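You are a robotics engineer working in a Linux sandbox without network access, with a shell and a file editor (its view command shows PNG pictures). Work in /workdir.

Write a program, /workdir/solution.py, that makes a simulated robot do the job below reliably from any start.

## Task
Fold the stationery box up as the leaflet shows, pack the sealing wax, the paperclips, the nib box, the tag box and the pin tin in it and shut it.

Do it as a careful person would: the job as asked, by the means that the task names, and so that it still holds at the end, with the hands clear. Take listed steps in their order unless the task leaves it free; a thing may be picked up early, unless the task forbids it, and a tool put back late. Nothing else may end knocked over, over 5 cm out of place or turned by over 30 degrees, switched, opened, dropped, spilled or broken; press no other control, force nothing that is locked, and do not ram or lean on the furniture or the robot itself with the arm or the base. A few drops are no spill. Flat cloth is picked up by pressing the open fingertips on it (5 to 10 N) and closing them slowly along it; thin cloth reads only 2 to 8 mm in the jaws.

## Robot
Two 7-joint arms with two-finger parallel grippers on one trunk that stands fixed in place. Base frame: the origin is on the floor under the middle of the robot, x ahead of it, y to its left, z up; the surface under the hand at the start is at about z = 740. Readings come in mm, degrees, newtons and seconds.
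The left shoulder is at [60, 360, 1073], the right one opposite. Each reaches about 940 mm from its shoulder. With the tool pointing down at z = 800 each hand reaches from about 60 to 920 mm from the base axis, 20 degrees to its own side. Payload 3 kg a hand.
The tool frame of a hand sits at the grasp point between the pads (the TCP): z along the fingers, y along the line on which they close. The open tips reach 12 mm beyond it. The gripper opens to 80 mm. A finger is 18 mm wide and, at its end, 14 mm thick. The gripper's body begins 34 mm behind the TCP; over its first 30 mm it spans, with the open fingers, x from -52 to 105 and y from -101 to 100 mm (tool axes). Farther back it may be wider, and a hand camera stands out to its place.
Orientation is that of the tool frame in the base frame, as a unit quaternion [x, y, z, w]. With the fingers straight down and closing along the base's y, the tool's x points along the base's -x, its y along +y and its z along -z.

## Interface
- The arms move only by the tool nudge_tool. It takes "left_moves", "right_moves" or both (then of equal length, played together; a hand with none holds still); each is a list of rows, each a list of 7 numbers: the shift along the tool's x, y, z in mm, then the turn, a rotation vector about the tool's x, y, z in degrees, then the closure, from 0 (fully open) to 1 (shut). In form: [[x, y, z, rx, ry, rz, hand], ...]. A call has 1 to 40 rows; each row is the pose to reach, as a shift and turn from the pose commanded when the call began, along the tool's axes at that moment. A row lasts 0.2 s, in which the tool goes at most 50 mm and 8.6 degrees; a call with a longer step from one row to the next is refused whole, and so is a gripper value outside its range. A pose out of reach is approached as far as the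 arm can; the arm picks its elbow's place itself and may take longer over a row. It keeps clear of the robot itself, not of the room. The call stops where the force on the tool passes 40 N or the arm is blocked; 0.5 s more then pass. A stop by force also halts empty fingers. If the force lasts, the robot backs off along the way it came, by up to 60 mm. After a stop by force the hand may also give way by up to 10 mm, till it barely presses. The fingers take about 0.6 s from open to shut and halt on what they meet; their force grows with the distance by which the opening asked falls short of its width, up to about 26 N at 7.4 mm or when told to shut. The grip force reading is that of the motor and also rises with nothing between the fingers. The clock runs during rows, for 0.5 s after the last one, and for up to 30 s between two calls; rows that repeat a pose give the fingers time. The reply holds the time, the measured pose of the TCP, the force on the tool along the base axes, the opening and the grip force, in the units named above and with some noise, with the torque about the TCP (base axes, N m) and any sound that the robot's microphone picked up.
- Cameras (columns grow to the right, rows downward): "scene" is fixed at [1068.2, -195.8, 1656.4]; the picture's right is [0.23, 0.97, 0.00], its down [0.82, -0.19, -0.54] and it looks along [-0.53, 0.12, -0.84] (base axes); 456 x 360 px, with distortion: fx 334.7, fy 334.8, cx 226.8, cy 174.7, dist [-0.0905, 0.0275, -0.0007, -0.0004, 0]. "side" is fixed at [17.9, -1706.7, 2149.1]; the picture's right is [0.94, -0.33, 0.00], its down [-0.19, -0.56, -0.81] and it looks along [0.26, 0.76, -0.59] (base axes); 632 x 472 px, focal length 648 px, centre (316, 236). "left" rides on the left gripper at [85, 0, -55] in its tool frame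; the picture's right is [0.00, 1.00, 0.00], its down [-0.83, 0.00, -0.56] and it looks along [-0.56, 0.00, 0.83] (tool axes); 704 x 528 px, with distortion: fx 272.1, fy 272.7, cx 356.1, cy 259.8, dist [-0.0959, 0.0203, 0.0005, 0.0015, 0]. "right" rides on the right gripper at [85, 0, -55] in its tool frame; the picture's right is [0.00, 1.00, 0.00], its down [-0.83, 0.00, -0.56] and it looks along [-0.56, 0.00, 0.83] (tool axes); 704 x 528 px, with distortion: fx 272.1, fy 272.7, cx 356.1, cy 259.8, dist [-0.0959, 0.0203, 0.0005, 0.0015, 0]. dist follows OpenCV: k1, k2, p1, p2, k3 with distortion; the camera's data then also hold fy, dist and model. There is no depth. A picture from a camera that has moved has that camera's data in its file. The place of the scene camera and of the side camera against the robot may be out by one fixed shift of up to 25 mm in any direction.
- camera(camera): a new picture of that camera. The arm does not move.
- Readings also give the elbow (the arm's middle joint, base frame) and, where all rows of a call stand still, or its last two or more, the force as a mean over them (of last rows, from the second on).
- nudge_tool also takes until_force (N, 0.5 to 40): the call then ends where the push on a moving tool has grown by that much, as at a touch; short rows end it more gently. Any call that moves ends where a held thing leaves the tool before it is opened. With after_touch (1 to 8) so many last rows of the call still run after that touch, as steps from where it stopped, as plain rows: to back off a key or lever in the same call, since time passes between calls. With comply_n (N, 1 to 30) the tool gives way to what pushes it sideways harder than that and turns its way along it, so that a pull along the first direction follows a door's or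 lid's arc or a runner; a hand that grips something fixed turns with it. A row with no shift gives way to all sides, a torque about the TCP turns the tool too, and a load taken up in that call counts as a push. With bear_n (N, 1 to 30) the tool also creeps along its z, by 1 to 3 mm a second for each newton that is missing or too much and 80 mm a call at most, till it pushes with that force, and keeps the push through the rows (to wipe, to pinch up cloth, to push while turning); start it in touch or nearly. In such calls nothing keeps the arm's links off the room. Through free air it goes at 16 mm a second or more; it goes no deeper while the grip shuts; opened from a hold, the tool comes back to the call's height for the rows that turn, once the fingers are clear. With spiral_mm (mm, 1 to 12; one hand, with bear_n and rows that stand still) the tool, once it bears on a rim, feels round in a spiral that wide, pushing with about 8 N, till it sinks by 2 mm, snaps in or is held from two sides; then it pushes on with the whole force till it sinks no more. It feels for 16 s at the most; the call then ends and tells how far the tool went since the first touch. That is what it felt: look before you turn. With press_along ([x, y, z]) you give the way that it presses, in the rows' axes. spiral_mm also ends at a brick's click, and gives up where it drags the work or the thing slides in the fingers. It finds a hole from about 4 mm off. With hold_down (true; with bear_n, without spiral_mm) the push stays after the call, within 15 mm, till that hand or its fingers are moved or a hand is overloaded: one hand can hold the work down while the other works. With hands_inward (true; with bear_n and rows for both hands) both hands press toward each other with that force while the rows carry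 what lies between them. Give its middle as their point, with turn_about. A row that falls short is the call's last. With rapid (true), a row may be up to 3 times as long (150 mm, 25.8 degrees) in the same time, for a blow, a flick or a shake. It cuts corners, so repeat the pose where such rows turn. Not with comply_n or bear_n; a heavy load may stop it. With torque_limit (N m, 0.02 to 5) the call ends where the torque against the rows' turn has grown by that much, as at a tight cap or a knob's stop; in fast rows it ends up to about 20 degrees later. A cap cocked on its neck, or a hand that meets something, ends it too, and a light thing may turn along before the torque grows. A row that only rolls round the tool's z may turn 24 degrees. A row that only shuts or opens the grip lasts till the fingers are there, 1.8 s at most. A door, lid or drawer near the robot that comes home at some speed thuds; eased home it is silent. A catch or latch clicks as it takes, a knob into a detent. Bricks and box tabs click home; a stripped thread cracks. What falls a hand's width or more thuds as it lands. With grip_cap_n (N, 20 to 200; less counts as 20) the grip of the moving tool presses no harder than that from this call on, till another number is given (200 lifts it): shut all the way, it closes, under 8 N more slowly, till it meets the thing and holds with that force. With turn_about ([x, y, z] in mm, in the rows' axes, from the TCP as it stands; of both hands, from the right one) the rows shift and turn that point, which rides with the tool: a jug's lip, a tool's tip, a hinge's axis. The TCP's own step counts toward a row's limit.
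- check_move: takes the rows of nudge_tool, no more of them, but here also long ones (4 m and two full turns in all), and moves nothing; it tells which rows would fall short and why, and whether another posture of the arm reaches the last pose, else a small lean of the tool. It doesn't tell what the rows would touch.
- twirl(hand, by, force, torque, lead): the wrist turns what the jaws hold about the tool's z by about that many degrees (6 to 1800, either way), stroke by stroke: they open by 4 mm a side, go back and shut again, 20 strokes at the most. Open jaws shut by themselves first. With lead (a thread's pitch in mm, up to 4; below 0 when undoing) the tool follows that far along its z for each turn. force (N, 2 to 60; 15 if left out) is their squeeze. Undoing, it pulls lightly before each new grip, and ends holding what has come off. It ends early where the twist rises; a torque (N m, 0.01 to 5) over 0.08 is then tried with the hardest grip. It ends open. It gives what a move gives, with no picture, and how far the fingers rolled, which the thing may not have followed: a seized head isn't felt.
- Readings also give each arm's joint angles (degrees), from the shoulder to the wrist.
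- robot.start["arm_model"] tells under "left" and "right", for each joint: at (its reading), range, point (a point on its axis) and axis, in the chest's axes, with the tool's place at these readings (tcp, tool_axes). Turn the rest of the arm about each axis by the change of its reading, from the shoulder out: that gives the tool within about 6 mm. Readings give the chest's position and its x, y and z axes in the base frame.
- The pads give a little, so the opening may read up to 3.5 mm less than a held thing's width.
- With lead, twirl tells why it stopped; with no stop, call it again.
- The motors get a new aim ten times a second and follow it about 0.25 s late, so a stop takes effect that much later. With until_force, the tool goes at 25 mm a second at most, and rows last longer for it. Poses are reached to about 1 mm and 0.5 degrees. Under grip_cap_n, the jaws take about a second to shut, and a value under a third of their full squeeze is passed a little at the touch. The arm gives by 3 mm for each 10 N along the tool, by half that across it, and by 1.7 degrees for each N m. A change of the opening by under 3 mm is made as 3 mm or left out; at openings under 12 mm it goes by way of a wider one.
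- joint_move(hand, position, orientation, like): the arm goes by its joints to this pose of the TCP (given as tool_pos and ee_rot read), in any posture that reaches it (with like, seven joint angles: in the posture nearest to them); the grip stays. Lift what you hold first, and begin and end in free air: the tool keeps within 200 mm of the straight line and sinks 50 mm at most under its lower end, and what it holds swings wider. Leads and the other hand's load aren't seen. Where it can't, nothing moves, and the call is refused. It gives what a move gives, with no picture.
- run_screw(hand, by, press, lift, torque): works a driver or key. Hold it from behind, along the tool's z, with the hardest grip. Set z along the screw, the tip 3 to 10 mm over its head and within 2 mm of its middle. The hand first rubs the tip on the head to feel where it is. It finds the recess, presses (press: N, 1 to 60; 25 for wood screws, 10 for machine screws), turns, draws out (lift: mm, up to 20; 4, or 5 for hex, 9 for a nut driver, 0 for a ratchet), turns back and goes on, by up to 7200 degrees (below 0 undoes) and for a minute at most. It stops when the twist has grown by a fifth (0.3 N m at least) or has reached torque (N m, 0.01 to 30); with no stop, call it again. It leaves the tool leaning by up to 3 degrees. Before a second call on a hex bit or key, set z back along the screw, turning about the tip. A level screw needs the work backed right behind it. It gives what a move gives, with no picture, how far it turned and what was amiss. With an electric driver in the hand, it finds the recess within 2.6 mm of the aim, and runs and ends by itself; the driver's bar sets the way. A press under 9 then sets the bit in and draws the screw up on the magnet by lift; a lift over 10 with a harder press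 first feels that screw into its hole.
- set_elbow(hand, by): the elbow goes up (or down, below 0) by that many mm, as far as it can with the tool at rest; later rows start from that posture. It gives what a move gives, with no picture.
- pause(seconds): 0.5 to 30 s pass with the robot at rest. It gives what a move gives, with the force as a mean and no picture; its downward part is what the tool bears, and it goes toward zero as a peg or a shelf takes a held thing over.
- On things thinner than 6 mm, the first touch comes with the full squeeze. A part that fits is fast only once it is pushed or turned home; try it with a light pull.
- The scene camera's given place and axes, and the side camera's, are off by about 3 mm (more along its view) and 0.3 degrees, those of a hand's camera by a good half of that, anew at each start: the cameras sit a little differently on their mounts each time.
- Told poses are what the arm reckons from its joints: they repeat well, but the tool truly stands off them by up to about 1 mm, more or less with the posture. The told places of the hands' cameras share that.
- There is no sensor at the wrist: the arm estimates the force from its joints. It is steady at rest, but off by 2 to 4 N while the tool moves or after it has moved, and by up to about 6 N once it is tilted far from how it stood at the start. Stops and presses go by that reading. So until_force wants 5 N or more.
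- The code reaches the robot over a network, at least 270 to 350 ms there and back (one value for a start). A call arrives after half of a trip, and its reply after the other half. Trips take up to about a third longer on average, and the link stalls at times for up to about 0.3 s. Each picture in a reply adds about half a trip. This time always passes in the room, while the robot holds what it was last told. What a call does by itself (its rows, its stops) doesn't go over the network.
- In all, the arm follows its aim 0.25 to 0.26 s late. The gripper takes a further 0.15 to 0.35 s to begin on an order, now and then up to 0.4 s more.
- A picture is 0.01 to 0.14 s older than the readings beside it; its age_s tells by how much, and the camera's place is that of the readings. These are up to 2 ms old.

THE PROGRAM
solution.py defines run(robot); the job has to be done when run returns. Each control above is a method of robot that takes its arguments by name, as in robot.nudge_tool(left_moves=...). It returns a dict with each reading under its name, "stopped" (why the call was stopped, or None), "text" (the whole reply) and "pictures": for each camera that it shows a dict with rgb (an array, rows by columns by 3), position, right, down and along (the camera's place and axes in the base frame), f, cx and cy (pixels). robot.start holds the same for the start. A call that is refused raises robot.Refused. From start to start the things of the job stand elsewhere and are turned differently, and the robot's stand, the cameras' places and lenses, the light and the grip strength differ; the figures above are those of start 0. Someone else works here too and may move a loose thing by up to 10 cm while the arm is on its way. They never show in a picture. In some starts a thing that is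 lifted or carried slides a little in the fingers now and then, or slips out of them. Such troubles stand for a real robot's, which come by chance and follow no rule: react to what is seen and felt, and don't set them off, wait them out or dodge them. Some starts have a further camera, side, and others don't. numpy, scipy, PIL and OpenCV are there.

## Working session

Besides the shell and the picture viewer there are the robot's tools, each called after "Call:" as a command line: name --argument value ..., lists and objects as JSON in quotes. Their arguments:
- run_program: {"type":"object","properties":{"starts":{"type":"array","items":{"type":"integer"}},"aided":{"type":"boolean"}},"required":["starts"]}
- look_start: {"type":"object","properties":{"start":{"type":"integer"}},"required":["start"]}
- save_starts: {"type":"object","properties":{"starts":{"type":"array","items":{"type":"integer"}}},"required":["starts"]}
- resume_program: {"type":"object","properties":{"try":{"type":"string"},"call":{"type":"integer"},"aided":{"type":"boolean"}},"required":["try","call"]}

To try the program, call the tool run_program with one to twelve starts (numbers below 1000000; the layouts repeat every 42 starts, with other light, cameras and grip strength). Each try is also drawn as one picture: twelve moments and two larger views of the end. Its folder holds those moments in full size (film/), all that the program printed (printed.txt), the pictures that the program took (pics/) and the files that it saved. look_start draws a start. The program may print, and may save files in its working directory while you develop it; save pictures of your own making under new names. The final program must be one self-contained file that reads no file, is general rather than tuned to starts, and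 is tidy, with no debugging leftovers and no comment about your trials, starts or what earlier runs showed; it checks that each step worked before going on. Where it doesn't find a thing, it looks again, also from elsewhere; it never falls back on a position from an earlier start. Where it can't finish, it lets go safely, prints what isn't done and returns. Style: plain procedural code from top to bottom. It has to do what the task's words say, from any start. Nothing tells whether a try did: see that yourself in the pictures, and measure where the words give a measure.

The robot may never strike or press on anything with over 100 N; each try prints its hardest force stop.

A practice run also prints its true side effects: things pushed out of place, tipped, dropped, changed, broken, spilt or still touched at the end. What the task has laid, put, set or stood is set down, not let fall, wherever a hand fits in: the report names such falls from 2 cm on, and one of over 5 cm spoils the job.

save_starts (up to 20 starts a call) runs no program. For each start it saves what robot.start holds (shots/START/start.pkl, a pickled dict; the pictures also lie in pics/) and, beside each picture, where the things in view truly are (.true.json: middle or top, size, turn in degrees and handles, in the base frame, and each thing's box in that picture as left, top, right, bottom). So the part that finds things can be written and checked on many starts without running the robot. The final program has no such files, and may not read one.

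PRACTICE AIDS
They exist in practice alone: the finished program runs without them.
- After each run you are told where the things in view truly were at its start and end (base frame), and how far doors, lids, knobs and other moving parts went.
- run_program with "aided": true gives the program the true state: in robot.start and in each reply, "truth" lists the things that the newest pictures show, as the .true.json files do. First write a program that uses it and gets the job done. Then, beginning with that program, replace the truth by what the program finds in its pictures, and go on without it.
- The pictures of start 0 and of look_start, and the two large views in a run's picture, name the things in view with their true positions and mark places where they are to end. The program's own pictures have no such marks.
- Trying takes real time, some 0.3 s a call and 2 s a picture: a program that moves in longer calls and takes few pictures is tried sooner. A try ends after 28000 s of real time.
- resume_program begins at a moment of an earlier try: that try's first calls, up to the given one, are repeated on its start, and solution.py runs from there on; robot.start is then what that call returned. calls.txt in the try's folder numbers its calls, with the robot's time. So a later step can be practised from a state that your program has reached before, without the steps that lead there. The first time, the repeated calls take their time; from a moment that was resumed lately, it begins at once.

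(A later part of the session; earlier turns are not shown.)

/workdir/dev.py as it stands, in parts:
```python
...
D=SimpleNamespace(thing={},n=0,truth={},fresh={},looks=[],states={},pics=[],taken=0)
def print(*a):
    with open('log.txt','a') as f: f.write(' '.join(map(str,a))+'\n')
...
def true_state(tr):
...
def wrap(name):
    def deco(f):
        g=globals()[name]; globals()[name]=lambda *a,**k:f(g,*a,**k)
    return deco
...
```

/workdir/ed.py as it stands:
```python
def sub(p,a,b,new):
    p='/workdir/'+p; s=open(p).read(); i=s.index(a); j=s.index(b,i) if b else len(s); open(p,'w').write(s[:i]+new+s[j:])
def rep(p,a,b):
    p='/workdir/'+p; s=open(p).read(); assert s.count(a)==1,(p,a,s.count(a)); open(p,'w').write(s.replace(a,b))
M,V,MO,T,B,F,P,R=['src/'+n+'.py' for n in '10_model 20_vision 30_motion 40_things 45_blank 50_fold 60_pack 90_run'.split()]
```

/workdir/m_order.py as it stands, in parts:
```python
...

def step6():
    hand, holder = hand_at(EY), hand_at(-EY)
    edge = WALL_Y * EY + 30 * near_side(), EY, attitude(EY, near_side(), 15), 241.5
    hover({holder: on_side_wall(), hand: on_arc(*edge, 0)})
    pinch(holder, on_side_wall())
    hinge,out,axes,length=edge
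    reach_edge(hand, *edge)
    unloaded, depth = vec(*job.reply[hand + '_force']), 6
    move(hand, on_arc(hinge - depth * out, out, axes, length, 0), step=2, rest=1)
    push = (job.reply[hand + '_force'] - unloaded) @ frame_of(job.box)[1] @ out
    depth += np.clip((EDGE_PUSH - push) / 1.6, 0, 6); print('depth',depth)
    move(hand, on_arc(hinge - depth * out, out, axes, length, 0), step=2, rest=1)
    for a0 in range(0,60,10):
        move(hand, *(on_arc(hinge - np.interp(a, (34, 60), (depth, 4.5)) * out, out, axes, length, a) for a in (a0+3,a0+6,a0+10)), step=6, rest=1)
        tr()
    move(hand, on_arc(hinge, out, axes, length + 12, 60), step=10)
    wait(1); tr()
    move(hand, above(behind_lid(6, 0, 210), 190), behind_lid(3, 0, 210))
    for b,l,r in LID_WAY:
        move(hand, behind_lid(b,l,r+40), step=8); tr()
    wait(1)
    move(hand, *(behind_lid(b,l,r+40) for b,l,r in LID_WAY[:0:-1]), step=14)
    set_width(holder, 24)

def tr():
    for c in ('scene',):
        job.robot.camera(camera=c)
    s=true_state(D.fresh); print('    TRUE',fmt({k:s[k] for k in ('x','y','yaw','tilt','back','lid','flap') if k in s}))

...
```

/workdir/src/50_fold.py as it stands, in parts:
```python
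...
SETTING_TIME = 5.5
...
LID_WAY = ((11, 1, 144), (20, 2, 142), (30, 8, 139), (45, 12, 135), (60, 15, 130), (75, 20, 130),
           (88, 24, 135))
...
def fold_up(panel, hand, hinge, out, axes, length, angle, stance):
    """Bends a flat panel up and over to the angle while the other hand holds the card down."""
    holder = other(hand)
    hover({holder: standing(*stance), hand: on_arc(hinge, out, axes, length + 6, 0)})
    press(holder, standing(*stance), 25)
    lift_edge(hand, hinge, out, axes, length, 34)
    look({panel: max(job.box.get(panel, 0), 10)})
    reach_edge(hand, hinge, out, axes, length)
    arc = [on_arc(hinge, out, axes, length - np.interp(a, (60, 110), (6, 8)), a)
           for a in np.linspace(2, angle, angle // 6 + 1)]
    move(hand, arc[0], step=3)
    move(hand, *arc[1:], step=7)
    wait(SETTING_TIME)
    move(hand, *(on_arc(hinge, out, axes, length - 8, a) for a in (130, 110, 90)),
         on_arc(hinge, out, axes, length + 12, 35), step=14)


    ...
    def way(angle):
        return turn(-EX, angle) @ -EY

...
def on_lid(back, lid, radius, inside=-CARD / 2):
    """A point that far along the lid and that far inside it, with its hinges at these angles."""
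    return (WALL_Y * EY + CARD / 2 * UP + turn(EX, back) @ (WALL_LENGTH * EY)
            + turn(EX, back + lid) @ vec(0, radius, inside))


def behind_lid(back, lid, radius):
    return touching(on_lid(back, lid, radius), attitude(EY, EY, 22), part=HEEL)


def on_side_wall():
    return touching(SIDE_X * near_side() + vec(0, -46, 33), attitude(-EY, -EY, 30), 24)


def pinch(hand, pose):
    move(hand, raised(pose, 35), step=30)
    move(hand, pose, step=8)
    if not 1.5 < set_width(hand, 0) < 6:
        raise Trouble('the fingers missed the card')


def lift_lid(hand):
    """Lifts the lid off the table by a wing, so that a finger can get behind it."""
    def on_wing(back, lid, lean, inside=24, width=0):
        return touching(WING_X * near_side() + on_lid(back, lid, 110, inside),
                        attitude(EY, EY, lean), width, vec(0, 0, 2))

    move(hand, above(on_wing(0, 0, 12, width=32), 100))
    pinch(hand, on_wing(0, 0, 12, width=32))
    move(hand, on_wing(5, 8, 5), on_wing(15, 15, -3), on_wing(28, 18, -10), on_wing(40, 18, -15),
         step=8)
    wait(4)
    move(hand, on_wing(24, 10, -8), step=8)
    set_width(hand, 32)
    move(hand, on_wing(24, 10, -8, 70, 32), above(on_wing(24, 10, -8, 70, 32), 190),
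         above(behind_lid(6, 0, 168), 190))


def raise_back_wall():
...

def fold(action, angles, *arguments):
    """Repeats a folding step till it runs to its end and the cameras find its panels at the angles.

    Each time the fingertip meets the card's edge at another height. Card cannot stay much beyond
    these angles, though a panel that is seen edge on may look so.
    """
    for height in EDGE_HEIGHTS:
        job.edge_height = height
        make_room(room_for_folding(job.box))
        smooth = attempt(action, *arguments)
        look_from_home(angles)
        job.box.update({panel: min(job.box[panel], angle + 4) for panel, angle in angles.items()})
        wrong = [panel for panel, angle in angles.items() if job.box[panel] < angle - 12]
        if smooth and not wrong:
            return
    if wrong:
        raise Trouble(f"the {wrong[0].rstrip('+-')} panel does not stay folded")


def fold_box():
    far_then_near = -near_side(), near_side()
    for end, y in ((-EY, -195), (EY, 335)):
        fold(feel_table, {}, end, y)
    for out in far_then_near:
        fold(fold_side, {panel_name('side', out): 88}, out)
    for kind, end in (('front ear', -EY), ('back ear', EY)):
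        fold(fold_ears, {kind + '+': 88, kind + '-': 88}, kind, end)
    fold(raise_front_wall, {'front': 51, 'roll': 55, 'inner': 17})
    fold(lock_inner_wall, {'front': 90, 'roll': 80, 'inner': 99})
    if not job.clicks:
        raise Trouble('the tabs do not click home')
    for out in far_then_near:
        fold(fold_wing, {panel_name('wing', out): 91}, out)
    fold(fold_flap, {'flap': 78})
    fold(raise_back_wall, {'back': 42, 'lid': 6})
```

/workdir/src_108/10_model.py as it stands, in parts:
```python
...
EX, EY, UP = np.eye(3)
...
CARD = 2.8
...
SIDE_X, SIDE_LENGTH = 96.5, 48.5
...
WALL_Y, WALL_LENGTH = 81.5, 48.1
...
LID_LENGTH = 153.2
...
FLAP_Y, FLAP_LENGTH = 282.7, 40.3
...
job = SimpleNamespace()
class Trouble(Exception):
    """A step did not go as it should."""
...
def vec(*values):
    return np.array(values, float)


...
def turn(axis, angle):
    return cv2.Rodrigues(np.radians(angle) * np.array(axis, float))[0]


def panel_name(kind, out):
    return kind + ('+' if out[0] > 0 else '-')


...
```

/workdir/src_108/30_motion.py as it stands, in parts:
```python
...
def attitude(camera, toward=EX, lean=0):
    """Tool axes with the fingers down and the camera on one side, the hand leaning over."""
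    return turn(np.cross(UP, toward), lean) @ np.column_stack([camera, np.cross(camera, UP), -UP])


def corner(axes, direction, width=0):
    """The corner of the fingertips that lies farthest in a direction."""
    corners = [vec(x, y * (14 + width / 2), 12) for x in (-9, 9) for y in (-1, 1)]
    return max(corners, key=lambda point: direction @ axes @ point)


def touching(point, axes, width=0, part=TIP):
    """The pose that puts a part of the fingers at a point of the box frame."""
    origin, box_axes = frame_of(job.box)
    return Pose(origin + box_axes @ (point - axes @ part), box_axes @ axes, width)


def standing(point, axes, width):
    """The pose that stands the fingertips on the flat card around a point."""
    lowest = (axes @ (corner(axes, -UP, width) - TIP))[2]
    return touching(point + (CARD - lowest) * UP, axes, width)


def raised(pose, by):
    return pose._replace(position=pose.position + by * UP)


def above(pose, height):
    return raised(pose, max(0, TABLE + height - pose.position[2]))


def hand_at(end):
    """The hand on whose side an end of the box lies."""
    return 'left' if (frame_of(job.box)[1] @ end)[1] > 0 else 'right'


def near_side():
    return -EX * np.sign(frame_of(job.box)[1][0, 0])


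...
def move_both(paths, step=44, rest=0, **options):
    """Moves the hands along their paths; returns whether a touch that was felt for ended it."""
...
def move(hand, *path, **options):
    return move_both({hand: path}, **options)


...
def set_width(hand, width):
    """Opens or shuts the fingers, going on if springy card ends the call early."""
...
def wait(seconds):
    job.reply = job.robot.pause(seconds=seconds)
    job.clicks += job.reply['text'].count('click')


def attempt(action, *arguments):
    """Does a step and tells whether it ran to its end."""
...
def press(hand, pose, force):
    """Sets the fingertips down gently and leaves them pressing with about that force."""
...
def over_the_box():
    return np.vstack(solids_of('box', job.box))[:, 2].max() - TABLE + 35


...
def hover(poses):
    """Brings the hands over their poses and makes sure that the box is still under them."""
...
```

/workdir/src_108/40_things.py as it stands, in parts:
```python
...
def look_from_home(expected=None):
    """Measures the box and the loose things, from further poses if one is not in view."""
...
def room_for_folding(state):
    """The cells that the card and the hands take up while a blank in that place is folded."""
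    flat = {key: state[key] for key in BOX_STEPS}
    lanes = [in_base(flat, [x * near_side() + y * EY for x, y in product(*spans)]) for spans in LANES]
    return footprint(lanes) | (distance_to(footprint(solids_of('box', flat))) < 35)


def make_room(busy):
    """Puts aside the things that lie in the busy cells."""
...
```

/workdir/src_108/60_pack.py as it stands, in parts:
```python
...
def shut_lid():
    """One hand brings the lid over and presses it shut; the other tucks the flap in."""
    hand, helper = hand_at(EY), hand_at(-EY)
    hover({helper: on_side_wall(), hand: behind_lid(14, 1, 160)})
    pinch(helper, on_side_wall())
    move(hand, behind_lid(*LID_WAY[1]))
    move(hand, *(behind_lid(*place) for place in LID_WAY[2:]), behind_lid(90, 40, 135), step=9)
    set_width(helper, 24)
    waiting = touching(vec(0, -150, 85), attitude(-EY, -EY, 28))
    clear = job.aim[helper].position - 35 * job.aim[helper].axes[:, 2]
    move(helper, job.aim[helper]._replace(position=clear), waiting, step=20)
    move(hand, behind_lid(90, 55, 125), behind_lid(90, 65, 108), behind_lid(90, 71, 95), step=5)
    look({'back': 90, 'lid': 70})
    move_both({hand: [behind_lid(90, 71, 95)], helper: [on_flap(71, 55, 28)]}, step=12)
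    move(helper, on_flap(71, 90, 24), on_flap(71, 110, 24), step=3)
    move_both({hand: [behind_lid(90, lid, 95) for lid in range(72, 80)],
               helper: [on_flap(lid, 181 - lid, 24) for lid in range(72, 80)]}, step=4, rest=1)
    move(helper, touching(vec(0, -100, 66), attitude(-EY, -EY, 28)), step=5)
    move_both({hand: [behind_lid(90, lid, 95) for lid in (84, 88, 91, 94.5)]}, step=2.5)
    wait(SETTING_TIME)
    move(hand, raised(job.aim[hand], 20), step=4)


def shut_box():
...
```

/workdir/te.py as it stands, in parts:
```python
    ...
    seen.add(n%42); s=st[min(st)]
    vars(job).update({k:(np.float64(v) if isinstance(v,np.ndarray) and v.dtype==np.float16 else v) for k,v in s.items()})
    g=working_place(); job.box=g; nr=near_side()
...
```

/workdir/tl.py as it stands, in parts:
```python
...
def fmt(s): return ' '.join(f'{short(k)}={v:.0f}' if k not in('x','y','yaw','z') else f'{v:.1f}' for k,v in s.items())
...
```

```bash
cd /workdir; cut -c1-170 $(ls -d runs/110_*)/log.txt
```

```text
  266 594s run>begin |l [539.6 229.4 252.2] F[ 1  0 -1] w80 |r [539.4 -229.9 252.5] F[-1  1  0] w80 | 562.1 71.4 178.5 side+=89 fe-=90 fe+=90 front=90 roll=80 inner=99
  267 596s look_from_home>go_home |l [24.9 -157.9 253.4] F[-1  0 -1] w80 |r [13.8 302.6 253.7] F[ 1 -1  1] w80 | 
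  268 597s look_from_home>go_home |l [24.9 -157.8 253.3] F[-1  0 -1] w80 |r [13.9 302.5 253.7] F[ 1 -1  1] w80 | 
LOOK 270 561.4 72.0 178.6 ERR -0.8 0.6 0.1 0.2s
MARK 270 597s main [ 3 12  1] [14  2  0]
  271 602s step6>hover |l [97.0 -45.4 89.7] F[ 0 -1  1] w24 |r [17.0 332.3 88.0] F[1 0 1] | be+=84
LOOK 273 562.7 70.8 178.4 ERR 0.6 -0.6 -0.2 0.2s
  274 605s step6>pinch |l [96.9 -45.6 68.4] F[ 0 -1  1] w24 | 
  275 607s step6>pinch |l [97.1 -46.0 33.2] F[0 0 0] w24 | 
  276 609s pinch>set_width |l [97.0 -46.0 33.4] F[0 0 0] w3 g21 | 
  277 612s step6>reach_edge |r [17.0 337.8 11.4] F[1 0 1] | 
  278 613s step6>reach_edge |r [16.5 337.8 3.6] F[1 0 2] | 
  279 616s attempt>step6 |r [16.4 327.4 3.6] F[1 4 1] | 563.8 75.7 179.8
depth 10.436837417991448
  280 617s attempt>step6 |r [16.0 324.1 3.6] F[0 6 1] | 565.2 79.3 -179.2
  281 620s attempt>step6 |r [16.3 320.1 45.0] F[-1  6  1] | lid=7
    TRUE 565.3 78.7 -179.0 lid=7 flap=0
  283 624s attempt>step6 |r [16.5 307.1 85.7] F[1 0 1] | 562.2 71.8 178.7 side+=91 lid=-0
    TRUE 562.2 71.8 178.7 lid=-0 flap=1
  285 627s attempt>step6 |r [16.5 288.9 123.8] F[ 0 -1  1] | 
    TRUE 562.2 71.8 178.7 lid=-0 flap=1
  287 630s attempt>step6 |r [17.0 266.2 158.6] F[1 0 1] | 
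    TRUE 562.2 71.8 178.7 lid=-0 flap=1
  289 633s attempt>step6 |r [16.7 238.5 189.0] F[1 0 1] | side-=89
    TRUE 562.0 71.6 178.5 back=0
  291 637s attempt>step6 |r [16.7 206.4 212.8] F[1 0 0] | 
    TRUE 562.0 71.6 178.5 back=0
  293 638s attempt>step6 |r [16.7 217.4 222.8] F[0 0 0] | 
  294 640s step6>wait |l [96.8 -46.0 33.3] F[0 0 0] w3 |r [16.7 217.2 222.7] F[ 0 -1  1] | 
    TRUE 562.0 71.6 178.5 back=0
  296 644s attempt>step6 |r [-0.2 347.3 10.6] F[1 0 2] | 
  297 646s attempt>step6 |r [0.1 316.8 44.2] F[2 1 0] | 
    TRUE 562.2 71.8 178.7 lid=0 flap=1
  299 649s attempt>step6 |r [-0.1 304.4 81.9] F[1 0 2] | 
    TRUE 562.2 71.8 178.7 lid=0 flap=1
  301 652s attempt>step6 |r [0.0 273.1 131.6] F[2 0 1] | 
    TRUE 562.2 71.8 178.7 lid=0 flap=1
  303 655s attempt>step6 |r [0.3 220.4 178.6] F[2 0 1] | 
    TRUE 562.1 71.7 178.6 back=-0 lid=0
  305 658s attempt>step6 |r [0.1 159.1 203.2] F[2 0 2] | 
    TRUE 562.2 71.6 178.5 back=-0
  307 661s attempt>step6 |r [0.4 88.7 214.1] F[2 0 1] | 
    TRUE 562.2 71.6 178.5 back=-0
  309 664s attempt>step6 |r [0.6 27.2 208.8] F[2 0 1] | 
    TRUE 562.2 71.6 178.5 back=-0
  311 666s step6>wait |l [96.8 -46.0 33.3] F[-1  0  0] w3 |r [0.5 27.5 208.9] F[2 0 1] | 
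  312 672s attempt>step6 |r [-0.2 303.9 81.4] F[ 3 -1  1] | 
  313 674s step6>set_width |l [96.8 -46.0 33.3] F[-1  0 -1] w24 g0 | 
  314 679s look_from_home>go_home |l [27.0 -159.7 252.5] F[ 0 -1  0] w80 |r [14.4 301.6 252.7] F[2 0 0] w80 | 
  315 680s look_from_home>go_home |l [27.1 -159.3 252.7] F[ 0 -1  0] w80 |r [14.5 301.6 252.6] F[2 0 0] w80 | 
LOOK 317 561.5 72.1 178.8 back=-1 lid=1 ERR -0.7 0.3 0.1 lid=1 0.6s
MARK 317 680s main [ 0 15  2] [21 -6 -1]
    TRUE 562.2 71.8 178.7 lid=0 flap=1
  319 689s main>hover |l [-20.4 108.2 88.3] F[ 1 -1  0] w80 | be-=86
LOOK 321 561.8 71.1 178.7 ERR -0.5 -0.5 0.2 0.4s
  322 692s run>main |l [-19.7 109.0 33.4] F[ 0 -1  1] w80 | 
    TRUE 562.3 71.6 178.5 back=-0 lid=0
  324 695s run>main |l [-19.8 113.0 24.9] F[0 0 1] w80 | 
    TRUE 562.3 71.6 178.5 back=-0 lid=0
  326 697s run>main |l [-20.4 115.1 16.4] F[0 0 0] w80 | 
    TRUE 562.3 71.6 178.5 back=-0 lid=0
  328 700s main>press |l [-20.7 116.0 6.6] F[-1  0  0] w80 | 
  329 703s main>press |l [-20.8 117.0 3.2] F[ 7 -5 20] w80 | 
  330 704s main>press |l [-20.8 117.0 3.2] F[ 6 -4 23] w80 | 
    TRUE 562.8 71.4 178.6 back=0 lid=-0 flap=1
  332 715s main>wait |l [-20.8 117.0 3.2] F[ 6 -4 23] w80 |r [15.6 301.3 253.0] F[1 0 2] w80 | 
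    TRUE 562.8 71.4 178.6 back=0 lid=-0 flap=1
  334 717s run>main |l [-19.5 116.4 7.0] F[0 0 0] w80 | 
    TRUE 562.3 71.6 178.5 back=-0 lid=-0 flap=1
  336 719s run>main |l [-19.1 115.0 16.7] F[ 0  0 -1] w80 | 
    TRUE 562.3 71.6 178.5 back=-0 lid=-0
  338 721s run>main |l [-19.6 113.0 25.2] F[ 0 -1 -1] w80 | 
    TRUE 562.3 71.6 178.5 back=-0 lid=-0
  340 723s run>main |l [-19.1 109.1 34.1] F[1 0 0] w80 | 
    TRUE 562.3 71.6 178.5 back=-0 lid=-0
  342 730s look_from_home>go_home |l [25.6 -158.0 253.2] F[0 0 0] w80 |r [15.1 300.8 253.1] F[2 0 2] w80 | 
  343 731s look_from_home>go_home |l [25.6 -158.0 253.1] F[0 0 0] w80 |r [15.0 300.9 253.1] F[2 0 2] w80 | 
LOOK 345 561.9 72.2 178.7 back=0 lid=-0 ERR -0.3 0.4 0.0 lid=-0 0.4s
MARK 345 731s main [-6 20  2] [21 -6  0]
    TRUE 562.2 71.8 178.7 lid=-0 flap=1
```

```bash
cd /workdir
python - <<'E'
s=open('m_order.py').read()
i=s.index('def step6'); j=s.index('def tr():')
s=s[:i]+'''def tipped(tilt, width=0):
    grip = turn(EX, tilt) @ vec(0, WALL_Y - 46, 33) - WALL_Y * EY
    return touching(SIDE_X * near_side() + grip, attitude(-EY, -EY, 20 + tilt), width)

def step6():
    hand, holder = hand_at(EY), hand_at(-EY)
    hover({holder: tipped(0,24), hand: behind_lid(2,0,210)})
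    pinch(holder, tipped(0,24))
    move(hand, behind_lid(2,0,210))
    for t in (4,8,12):
        move(holder, tipped(t), step=1.5); tr()
    move(hand, behind_lid(2,0,185), step=8); tr()
    move_both({holder:[tipped(t) for t in (8,4,0)], hand:[behind_lid(b,0,184) for b in (5,8,11)]}, step=3); tr()
    for b,l,r in LID_WAY:
        move(hand, behind_lid(b,l,r+40), step=8); tr()
    wait(5.5)
    move(hand, *(behind_lid(b,l,r+40) for b,l,r in LID_WAY[:0:-1]), step=14)
    set_width(holder, 24)

'''+s[j:]
s=s.replace("if k in s}))","if k in s}),[(n[15:],np.array(D.fresh[n]['centre'])[2]-740) for n in ('stationery box','stationery box back wall','stationery box lid','stationery box lid flap') if n in D.fresh])")
open('m_order.py','w').write(s)
E
./build.py main=m_order.py from=108_start296:265
```

```text
(no output)
```

Call:
resume_program --try "108_start296" --call 265 --aided true

```text
start 296: the program ran to its end; ended at 719 s after 73 calls; force stops 0; side effects: none; picture: runs/111_start296/film.png
truly, at the start (base frame, mm): stationery box middle [592.0, 225.0, 741.0], turned 150.0 degrees; sealing wax middle [477.0, -208.0, 749.0], turned -53.0 degrees; stationery box inside top [592.0, 223.0, 743.0], turned 150.0 degrees; paperclips middle [641.0, -162.0, 750.0], turned 13.0 degrees; nib box middle [470.0, 564.0, 749.0], turned 7.0 degrees; tag box middle [613.0, 489.0, 749.0], turned -143.0 degrees; pin tin middle [534.0, -334.0, 750.0], turned -13.0 degrees; stationery box right front ear middle [542.0, 378.0, 741.0], turned to -0.0 degrees (shut 90.0, open 0.0); stationery box left lid wing middle [583.0, -12.0, 741.0], turned to 0.0 degrees (shut 90.0, open 0.0); stationery box right side middle [488.0, 285.0, 741.0],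 turned to 0.0 degrees (shut 90.0, open 0.0); stationery box wall top middle [659.0, 340.0, 741.0], turned to -0.0 degrees (shut 90.0, open 0.0); stationery box front wall middle [645.0, 317.0, 741.0], turned to -0.0 degrees (shut 90.0, open 0.0); stationery box inner wall middle [672.0, 363.0, 741.0], turned to 0.0 degrees (shut 90.0, open 0.0); stationery box lid flap middle [441.0, -37.0, 741.0], turned to 0.0 degrees (shut 90.0, open 0.0); stationery box lid middle [489.0, 46.0, 741.0], turned to 0.0 degrees (shut 90.0, open 0.0); stationery box left back ear middle [644.0, 74.0, 741.0], turned to 0.0 degrees (shut 90.0, open 0.0)
truly, at the end (base frame, mm): stationery box middle [563.0, 70.0, 741.0], turned 178.0 degrees; sealing wax middle [440.0, -380.0, 749.0], turned -53.0 degrees; stationery box inside top [563.0, 68.0, 743.0], turned 178.0 degrees; paperclips middle [730.0, -255.0, 750.0], turned 14.0 degrees; nib box middle [470.0, 564.0, 749.0], turned 7.0 degrees; tag box middle [613.0, 489.0, 749.0], turned -143.0 degrees; pin tin middle [534.0, -334.0, 750.0], turned -13.0 degrees; stationery box wall top middle [566.0, 149.0, 790.0], turned to 79.9 degrees (shut 90.0, open 0.0); stationery box lid flap middle [552.0, -231.0, 757.0], turned to 1.4 degrees (shut 90.0, open 0.0); stationery box front wall middle [566.0, 152.0, 766.0], turned to 89.5 degrees (shut 90.0, open 0.0); stationery box inner wall middle [565.0, 145.0, 767.0], turned to 99.1 degrees (shut 90.0, open 0.0); stationery box right front ear middle [498.0, 151.0, 766.0], turned to 89.6 degrees (shut 90.0, open 0.0); stationery box left front ear middle [633.0, 146.0, 766.0], turned to 89.6 degrees (shut 90.0, open 0.0); stationery box lid middle [555.0, -136.0, 749.0], turned to 3.2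 degrees (shut 90.0, open 0.0); stationery box right lid wing middle [445.0, -135.0, 749.0], turned to 0.1 degrees (shut 90.0, open 0.0); stationery box right side middle [466.0, 74.0, 766.0], turned to 89.5 degrees (shut 90.0, open 0.0)
truly, parts that move: stationery box right front ear turns from 90 (shut) to 0 (open) degrees: -0 at the start, -0 to 89.6 on the way, 89.6 at the end; stationery box left lid wing turns from 90 (shut) to 0 (open) degrees: 0 at the start, 0 to 0.1 on the way, 0.1 at the end; stationery box right side turns from 90 (shut) to 0 (open) degrees: 0 at the start, 0 to 89.8 on the way, 89.5 at the end; stationery box wall top turns from 90 (shut) to 0 (open) degrees: -0 at the start, -0 to 79.9 on the way, 79.9 at the end; stationery box front wall turns from 90 (shut) to 0 (open) degrees: -0 at the start, -0 to 89.5 on the way, 89.5 at the end; stationery box inner wall turns from 90 (shut) to 0 (open) degrees: 0 at the start, 0 to 99.1 on the way, 99.1 at the end; stationery box lid flap turns from 90 (shut) to 0 (open) degrees: 0 at the start, 0 to 2.5 on the way, 1.4 at the end; stationery box lid turns from 90 (shut) to 0 (open) degrees: 0 at the start, -1.3 to 31.1 on the way, 3.2 at the end
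```

```bash
cd /workdir; tail -n +8 $(ls -d runs/111_*)/log.txt | sed 's/np.float64//g' | grep -v go_home | cut -c1-150
```

```text
  274 605s step6>pinch |l [96.3 -46.2 67.4] F[ 0 -1  1] w24 | 
  275 607s step6>pinch |l [96.7 -46.5 32.7] F[-1 -1  0] w24 | side-=89
  276 610s pinch>set_width |l [96.5 -46.3 33.1] F[-1  0  0] w3 g22 | 
  277 612s attempt>step6 |r [0.9 347.8 5.9] F[1 1 0] | 
  278 613s attempt>step6 |l [95.8 -48.6 35.4] F[-1  1  0] w3 | tilt=3
    TRUE 563.3 72.2 178.9 tilt=3 lid=-0 flap=0 [('', (7.0)), ('lid', (15.0)), ('lid flap', (18.0))]
  280 615s attempt>step6 |l [95.7 -51.4 37.4] F[0 1 0] w3 | tilt=8
    TRUE 563.2 72.8 178.7 tilt=7 lid=-0 flap=0 [('', (12.0)), ('lid', (36.0)), ('lid flap', (45.0))]
  282 617s attempt>step6 |l [95.9 -53.8 39.3] F[2 1 1] w3 | 562.9 73.1 178.4 tilt=11
    TRUE 562.9 73.7 178.6 tilt=11 back=-1 lid=-0 flap=0 [('', (17.0)), ('back wall', (37.0)), ('lid', (53.0)), ('lid flap', (69.0))]
  284 619s attempt>step6 |r [-0.0 322.7 5.3] F[2 1 1] | 
    TRUE 562.1 72.3 177.9 tilt=11 lid=-1 flap=0 [('', (18.0)), ('lid', (52.0)), ('lid flap', (65.0))]
  286 623s attempt>step6 |l [96.1 -46.2 32.9] F[ 0 -1  0] w3 |r [0.3 317.8 40.8] F[2 2 1] | lid=7
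    TRUE 562.2 71.8 178.7 lid=7 flap=1 [('', (2.0)), ('lid', (28.0)), ('lid flap', (53.0))]
  288 625s attempt>step6 |r [0.5 317.6 43.9] F[ 2  2 -1] | 562.5 71.4 178.7
    TRUE 562.5 71.4 178.7 lid=7 flap=1 [('', (2.0)), ('lid', (29.0)), ('lid flap', (55.0))]
  290 627s attempt>step6 |r [0.8 304.5 81.2] F[2 2 0] | lid=12 flap=2
    TRUE 562.2 71.8 178.7 lid=12 flap=2 [('', (2.0)), ('lid', (46.0)), ('lid flap', (89.0))]
  292 630s attempt>step6 |r [0.7 272.9 131.8] F[1 2 0] | lid=21
    TRUE 562.7 71.3 179.0 lid=21 flap=2 [('', (2.0)), ('lid', (70.0)), ('lid flap', (135.0))]
  294 633s attempt>step6 |r [1.1 219.8 178.3] F[2 2 0] | lid=29
    TRUE 562.9 71.1 178.7 lid=28 flap=2 [('', (2.0)), ('lid', (94.0)), ('lid flap', (178.0))]
  296 636s attempt>step6 |r [1.5 158.8 203.3] F[ 3 -1  1] | be+=86 lid=31
    TRUE 562.6 71.9 178.9 lid=31 flap=2 [('', (2.0)), ('lid', (112.0)), ('lid flap', (206.0))]
  298 639s attempt>step6 |r [2.4 88.1 213.6] F[1 1 0] | be+=88
    TRUE 562.6 71.9 178.9 lid=31 flap=2 [('', (2.0)), ('lid', (122.0)), ('lid flap', (217.0))]
  300 642s attempt>step6 |r [2.2 26.9 208.1] F[3 1 1] | 
    TRUE 562.5 71.4 178.7 lid=30 flap=2 [('', (2.0)), ('lid', (120.0)), ('lid flap', (208.0))]
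  302 649s step6>wait |l [96.2 -46.4 32.8] F[0 0 0] w3 |r [2.3 27.0 208.4] F[3 1 1] | lid=29
  303 655s attempt>step6 |r [0.5 303.7 81.0] F[2 0 2] | be+=86 back=39 lid=14
  304 657s step6>set_width |l [96.2 -46.3 32.8] F[ 0  0 -1] w24 g0 | 
LOOK 308 562.0 72.3 178.6 back=38 lid=15 ERR -0.3 0.9 -0.0 lid=1 0.6s
MARK 308 663s main [-2 17  2] [14  2  0]
    TRUE 562.2 71.4 178.6 lid=14 flap=2 [('', (1.0)), ('lid', (93.0)), ('lid flap', (170.0))]
  310 672s main>hover |l [-19.4 108.0 89.1] F[ 0 -1  0] w80 | be-=86
LOOK 312 562.2 71.4 178.6 ERR -0.1 -0.0 0.1 0.5s
  313 675s run>main |l [-20.7 108.8 34.1] F[0 0 0] w80 | tilt=2 back=33
    TRUE 562.3 71.4 178.5 tilt=2 back=33 lid=13 flap=1 [('', (4.0)), ('back wall', (14.0)), ('lid', (80.0)), ('lid flap', (147.0))]
  315 677s run>main |l [-20.6 113.0 25.0] F[ 0  0 -1] w80 | 563.0 68.9 177.9 tilt=8 be+=84 back=29 lid=12
    TRUE 563.0 68.9 177.9 tilt=8 back=29 lid=12 flap=1 [('', (13.0)), ('back wall', (10.0)), ('lid', (60.0)), ('lid flap', (113.0))]
  317 680s run>main |l [-20.8 115.2 16.9] F[-1 -1  2] w80 | tilt=11 back=21
    TRUE 562.9 68.4 178.1 tilt=11 back=21 lid=10 [('', (16.0)), ('back wall', (6.0)), ('lid', (38.0))]
  319 682s main>press |l [-21.1 116.2 7.6] F[-1 -1  3] w80 | back=11 lid=7
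  320 685s main>press |l [-21.1 116.5 3.2] F[ 4 -8 23] w80 | back=0 lid=-0
  321 687s main>press |l [-21.1 116.5 3.1] F[ 5 -9 28] w80 | 
    TRUE 563.5 69.4 178.0 back=0 lid=-0 flap=1 [('', (1.0)), ('back wall', (1.0)), ('lid', (1.0)), ('lid flap', (2.0))]
  323 698s main>wait |l [-21.4 116.9 3.1] F[ 4 -8 27] w80 |r [16.5 301.0 253.4] F[2 0 1] w80 | 
    TRUE 563.6 69.1 178.2 back=0 lid=-0 flap=1 [('', (1.0)), ('back wall', (1.0)), ('lid', (1.0)), ('lid flap', (2.0))]
  325 700s run>main |l [-19.8 116.4 5.4] F[-1  0  0] w80 | 562.7 70.4 178.0 lid=3
    TRUE 562.7 70.4 178.0 back=0 lid=3 flap=1 [('', (2.0)), ('back wall', (2.0)), ('lid', (5.0)), ('lid flap', (11.0))]
  327 701s run>main |l [-19.6 115.1 16.1] F[ 0  0 -1] w80 | back=2
    TRUE 562.7 70.4 178.0 back=2 lid=3 [('', (1.0)), ('back wall', (2.0)), ('lid', (9.0))]
  329 703s run>main |l [-20.2 113.6 24.4] F[0 0 0] w80 | 
    TRUE 562.7 70.4 178.0 back=2 lid=3 [('', (1.0)), ('back wall', (2.0)), ('lid', (9.0))]
  331 705s run>main |l [-19.5 109.2 32.7] F[ 0  0 -1] w80 | 
    TRUE 562.7 70.4 178.0 back=2 lid=3 [('', (1.0)), ('back wall', (2.0)), ('lid', (9.0))]
LOOK 337 562.4 70.7 178.0 back=2 lid=3 ERR -0.4 0.4 0.2 lid=-0 0.6s
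MARK 337 716s main [ 2 13  1] [13  2  0]
    TRUE 562.7 70.3 177.8 lid=3 flap=1 [('', (1.0)), ('lid', (9.0)), ('lid flap', (17.0))]
```

```bash
cd /workdir; diff -rq src src_108
python - <<'E'
from ed import *
sub(F,'def on_side_wall():','def pinch(hand, pose):','''def on_side_wall(lean, tilt=0, width=24):
    """The pose for holding the near side, with the box tipped that far over its front edge."""
    grip = turn(EX, tilt) @ vec(0, WALL_Y - 46, 33) - WALL_Y * EY
    return touching(SIDE_X * near_side() + grip, attitude(-EY, -EY, lean + tilt), width)


''')
sub(F,'def lift_lid(hand):','def fold(action, angles','''def raise_back_wall(overhang):
    """Tips the box forward so that a finger gets under the lid's end, and brings the lid up.

    The overhang is the length by which the flap reaches beyond the lid.
    """
    hand, holder = hand_at(EY), hand_at(-EY)
    outside, under, *way = (behind_lid(back, lid, radius + overhang)
                            for back, lid, radius in ((6, 0, 168), (6, 0, 145), *LID_WAY))
    hover({holder: on_side_wall(22), hand: above(outside, over_the_box())})
    pinch(holder, on_side_wall(22))
    end = on_lid(job.box.get('back', 0), job.box.get('lid', 0), LID_LENGTH + overhang)
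    tilt = np.clip(np.degrees((52 - end[2]) / (WALL_Y + end[1])), 0, 8)
    move(hand, outside)
    move(holder, on_side_wall(22, tilt, 0), step=1.5)
    move(hand, under, step=8)
    move_both({holder: [on_side_wall(22, 0, 0)], hand: way[:1]}, step=2)
    move(hand, *way, step=8, rest=3)
    move(hand, *way[:0:-1], step=14)
    set_width(holder, 24)


def astride_back_wall(lean):
    """The pose with one finger on the floor of the box and the other over the lid."""
    axes = attitude(-near_side(), -EY, lean)
    return touching(vec(0, 62, CARD), axes, 80, corner(axes, -EY, 80) * vec(0, 1, 1))


def press_lid_back():
    hand = hand_at(-EY)
    hover({hand: astride_back_wall(30)})
    move(hand, *(raised(astride_back_wall(lean), 4) for lean in (30, 20, 10)), step=15)
    press(hand, astride_back_wall(0), 23)
    wait(2 * SETTING_TIME)


def rest_lid_on_table():
    """Leans the lid back till it stays down: wings and flap need the table to be creased against."""
    for _ in range(4):
        make_room(room_for_folding(job.box))
        attempt(press_lid_back)
        look_from_home({'back': 20, 'lid': 5})
        if job.box['back'] + job.box['lid'] < 18:
            return
    raise Trouble('the lid does not rest on the table')


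''')
rep(F,'''    for out in far_then_near:
        fold(fold_wing, {panel_name('wing', out): 91}, out)
    fold(fold_flap, {'flap': 78})
    fold(raise_back_wall, {'back': 42, 'lid': 6})
''','''    raised_lid, resting_lid = {'back': 40, 'lid': 8}, {'back': 2, 'lid': 3}
    fold(raise_back_wall, raised_lid, FLAP_LENGTH)
    rest_lid_on_table()
    for out in far_then_near:
        fold(fold_wing, {panel_name('wing', out): 91, **resting_lid}, out)
    fold(fold_flap, {'flap': 78, **resting_lid})
    fold(raise_back_wall, raised_lid, 0)
''')
rep(F,'''    press(holder, standing(*stance), 25)
    lift_edge''','''    press(holder, standing(*stance), 25)
    job.box.update({held: 0 for held in ('back', 'lid') if held in job.box})
    lift_edge''')
rep(P,'''    hover({helper: on_side_wall(), hand: behind_lid(14, 1, 160)})
    pinch(helper, on_side_wall())''','''    hover({helper: on_side_wall(30), hand: behind_lid(14, 1, 160)})
    pinch(helper, on_side_wall(30))''')
E
cat > m_order.py <<'E'
def tr():
    job.robot.camera(camera='scene')
    s=true_state(D.fresh); print('    TRUE',fmt({k:s[k] for k in ('x','y','yaw','tilt','back','lid','flap') if k in s}),[(n[15:],D.fresh[n]['centre'][2]-740) for n in ('stationery box','stationery box lid','stationery box lid flap') if n in D.fresh])
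@wrap('move_both')
def _(g,*a,**k):
    r=g(*a,**k)
    st=[f.name for f in traceback.extract_stack()]
    if 'raise_back_wall' in st[-4:] and 'hover' not in st and 'pinch' not in st: tr()
    return r
def main():
    job.edge_height=0
    look_from_home()
    raised_lid, resting_lid = {'back': 40, 'lid': 8}, {'back': 2, 'lid': 3}
    fold(raise_back_wall, raised_lid, FLAP_LENGTH)
    rest_lid_on_table()
    for out in (-near_side(), near_side()):
        fold(fold_wing, {panel_name('wing', out): 91, **resting_lid}, out)
    fold(fold_flap, {'flap': 78, **resting_lid})
    fold(raise_back_wall, raised_lid, 0)
    shut_box()
E
./build.py main=m_order.py from=108_start296:265
```

```text
(no output)
```

Call:
resume_program --try "108_start296" --call 265 --aided true

```text
start 296: the program ran to its end; ended at 1140 s after 237 calls; force stops 4, the hardest at 42 N; side effects: none; picture: runs/112_start296/film.png
truly, at the start (base frame, mm): stationery box middle [592.0, 225.0, 741.0], turned 150.0 degrees; sealing wax middle [477.0, -208.0, 749.0], turned -53.0 degrees; stationery box inside top [592.0, 223.0, 743.0], turned 150.0 degrees; paperclips middle [641.0, -162.0, 750.0], turned 13.0 degrees; nib box middle [470.0, 564.0, 749.0], turned 7.0 degrees; tag box middle [613.0, 489.0, 749.0], turned -143.0 degrees; pin tin middle [534.0, -334.0, 750.0], turned -13.0 degrees; stationery box right front ear middle [542.0, 378.0, 741.0], turned to -0.0 degrees (shut 90.0, open 0.0); stationery box left lid wing middle [583.0, -12.0, 741.0], turned to 0.0 degrees (shut 90.0, open 0.0); stationery box right side middle [488.0, 285.0, 741.0], turned to 0.0 degrees (shut 90.0, open 0.0); stationery box wall top middle [659.0, 340.0, 741.0],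 turned to -0.0 degrees (shut 90.0, open 0.0); stationery box front wall middle [645.0, 317.0, 741.0], turned to -0.0 degrees (shut 90.0, open 0.0); stationery box inner wall middle [672.0, 363.0, 741.0], turned to 0.0 degrees (shut 90.0, open 0.0); stationery box lid flap middle [441.0, -37.0, 741.0], turned to 0.0 degrees (shut 90.0, open 0.0); stationery box lid middle [489.0, 46.0, 741.0], turned to 0.0 degrees (shut 90.0, open 0.0); stationery box left back ear middle [644.0, 74.0, 741.0], turned to 0.0 degrees (shut 90.0, open 0.0)
truly, at the end (base frame, mm): stationery box middle [581.0, 196.0, 741.0], turned 174.0 degrees; sealing wax middle [440.0, -380.0, 749.0], turned -53.0 degrees; stationery box inside top [581.0, 195.0, 743.0], turned 174.0 degrees; paperclips middle [730.0, -255.0, 750.0], turned 14.0 degrees; nib box middle [470.0, 564.0, 749.0], turned 7.0 degrees; tag box middle [613.0, 489.0, 749.0], turned -143.0 degrees; pin tin middle [534.0, -334.0, 750.0], turned -13.0 degrees; stationery box lid flap middle [572.0, 114.0, 933.0], turned to 77.6 degrees (shut 90.0, open 0.0); stationery box right lid wing middle [480.0, 118.0, 856.0], turned to 89.8 degrees (shut 90.0, open 0.0); stationery box lid middle [570.0, 89.0, 854.0], turned to 45.0 degrees (shut 90.0, open 0.0); stationery box wall top middle [589.0, 275.0, 790.0], turned to 86.9 degrees (shut 90.0, open 0.0); stationery box left lid wing middle [663.0, 98.0, 856.0], turned to 89.2 degrees (shut 90.0, open 0.0); stationery box right side middle [486.0, 207.0, 766.0], turned to 91.2 degrees (shut 90.0, open 0.0); stationery box inner wall middle [589.0, 271.0, 766.0], turned to 92.3 degrees (shut 90.0, open 0.0); stationery box front wall middle [590.0, 278.0, 766.0], turned to 89.4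 degrees (shut 90.0, open 0.0); stationery box right back ear middle [504.0, 125.0, 765.0], turned to 88.0 degrees (shut 90.0, open 0.0)
truly, parts that move: stationery box right front ear turns from 90 (shut) to 0 (open) degrees: -0 at the start, -0 to 89.6 on the way, 89.6 at the end; stationery box left lid wing turns from 90 (shut) to 0 (open) degrees: 0 at the start, 0 to 157.9 on the way, 89.2 at the end; stationery box right side turns from 90 (shut) to 0 (open) degrees: 0 at the start, 0 to 91.2 on the way, 91.2 at the end; stationery box wall top turns from 90 (shut) to 0 (open) degrees: -0 at the start, -0 to 86.9 on the way, 86.9 at the end; stationery box front wall turns from 90 (shut) to 0 (open) degrees: -0 at the start, -0 to 89.7 on the way, 89.4 at the end; stationery box inner wall turns from 90 (shut) to 0 (open) degrees: 0 at the start, 0 to 99.1 on the way, 92.3 at the end; stationery box lid flap turns from 90 (shut) to 0 (open) degrees: 0 at the start, 0 to 133.4 on the way, 77.6 at the end; stationery box lid turns from 90 (shut) to 0 (open) degrees: 0 at the start, -0.5 to 78.7 on the way, 45 at the end
```

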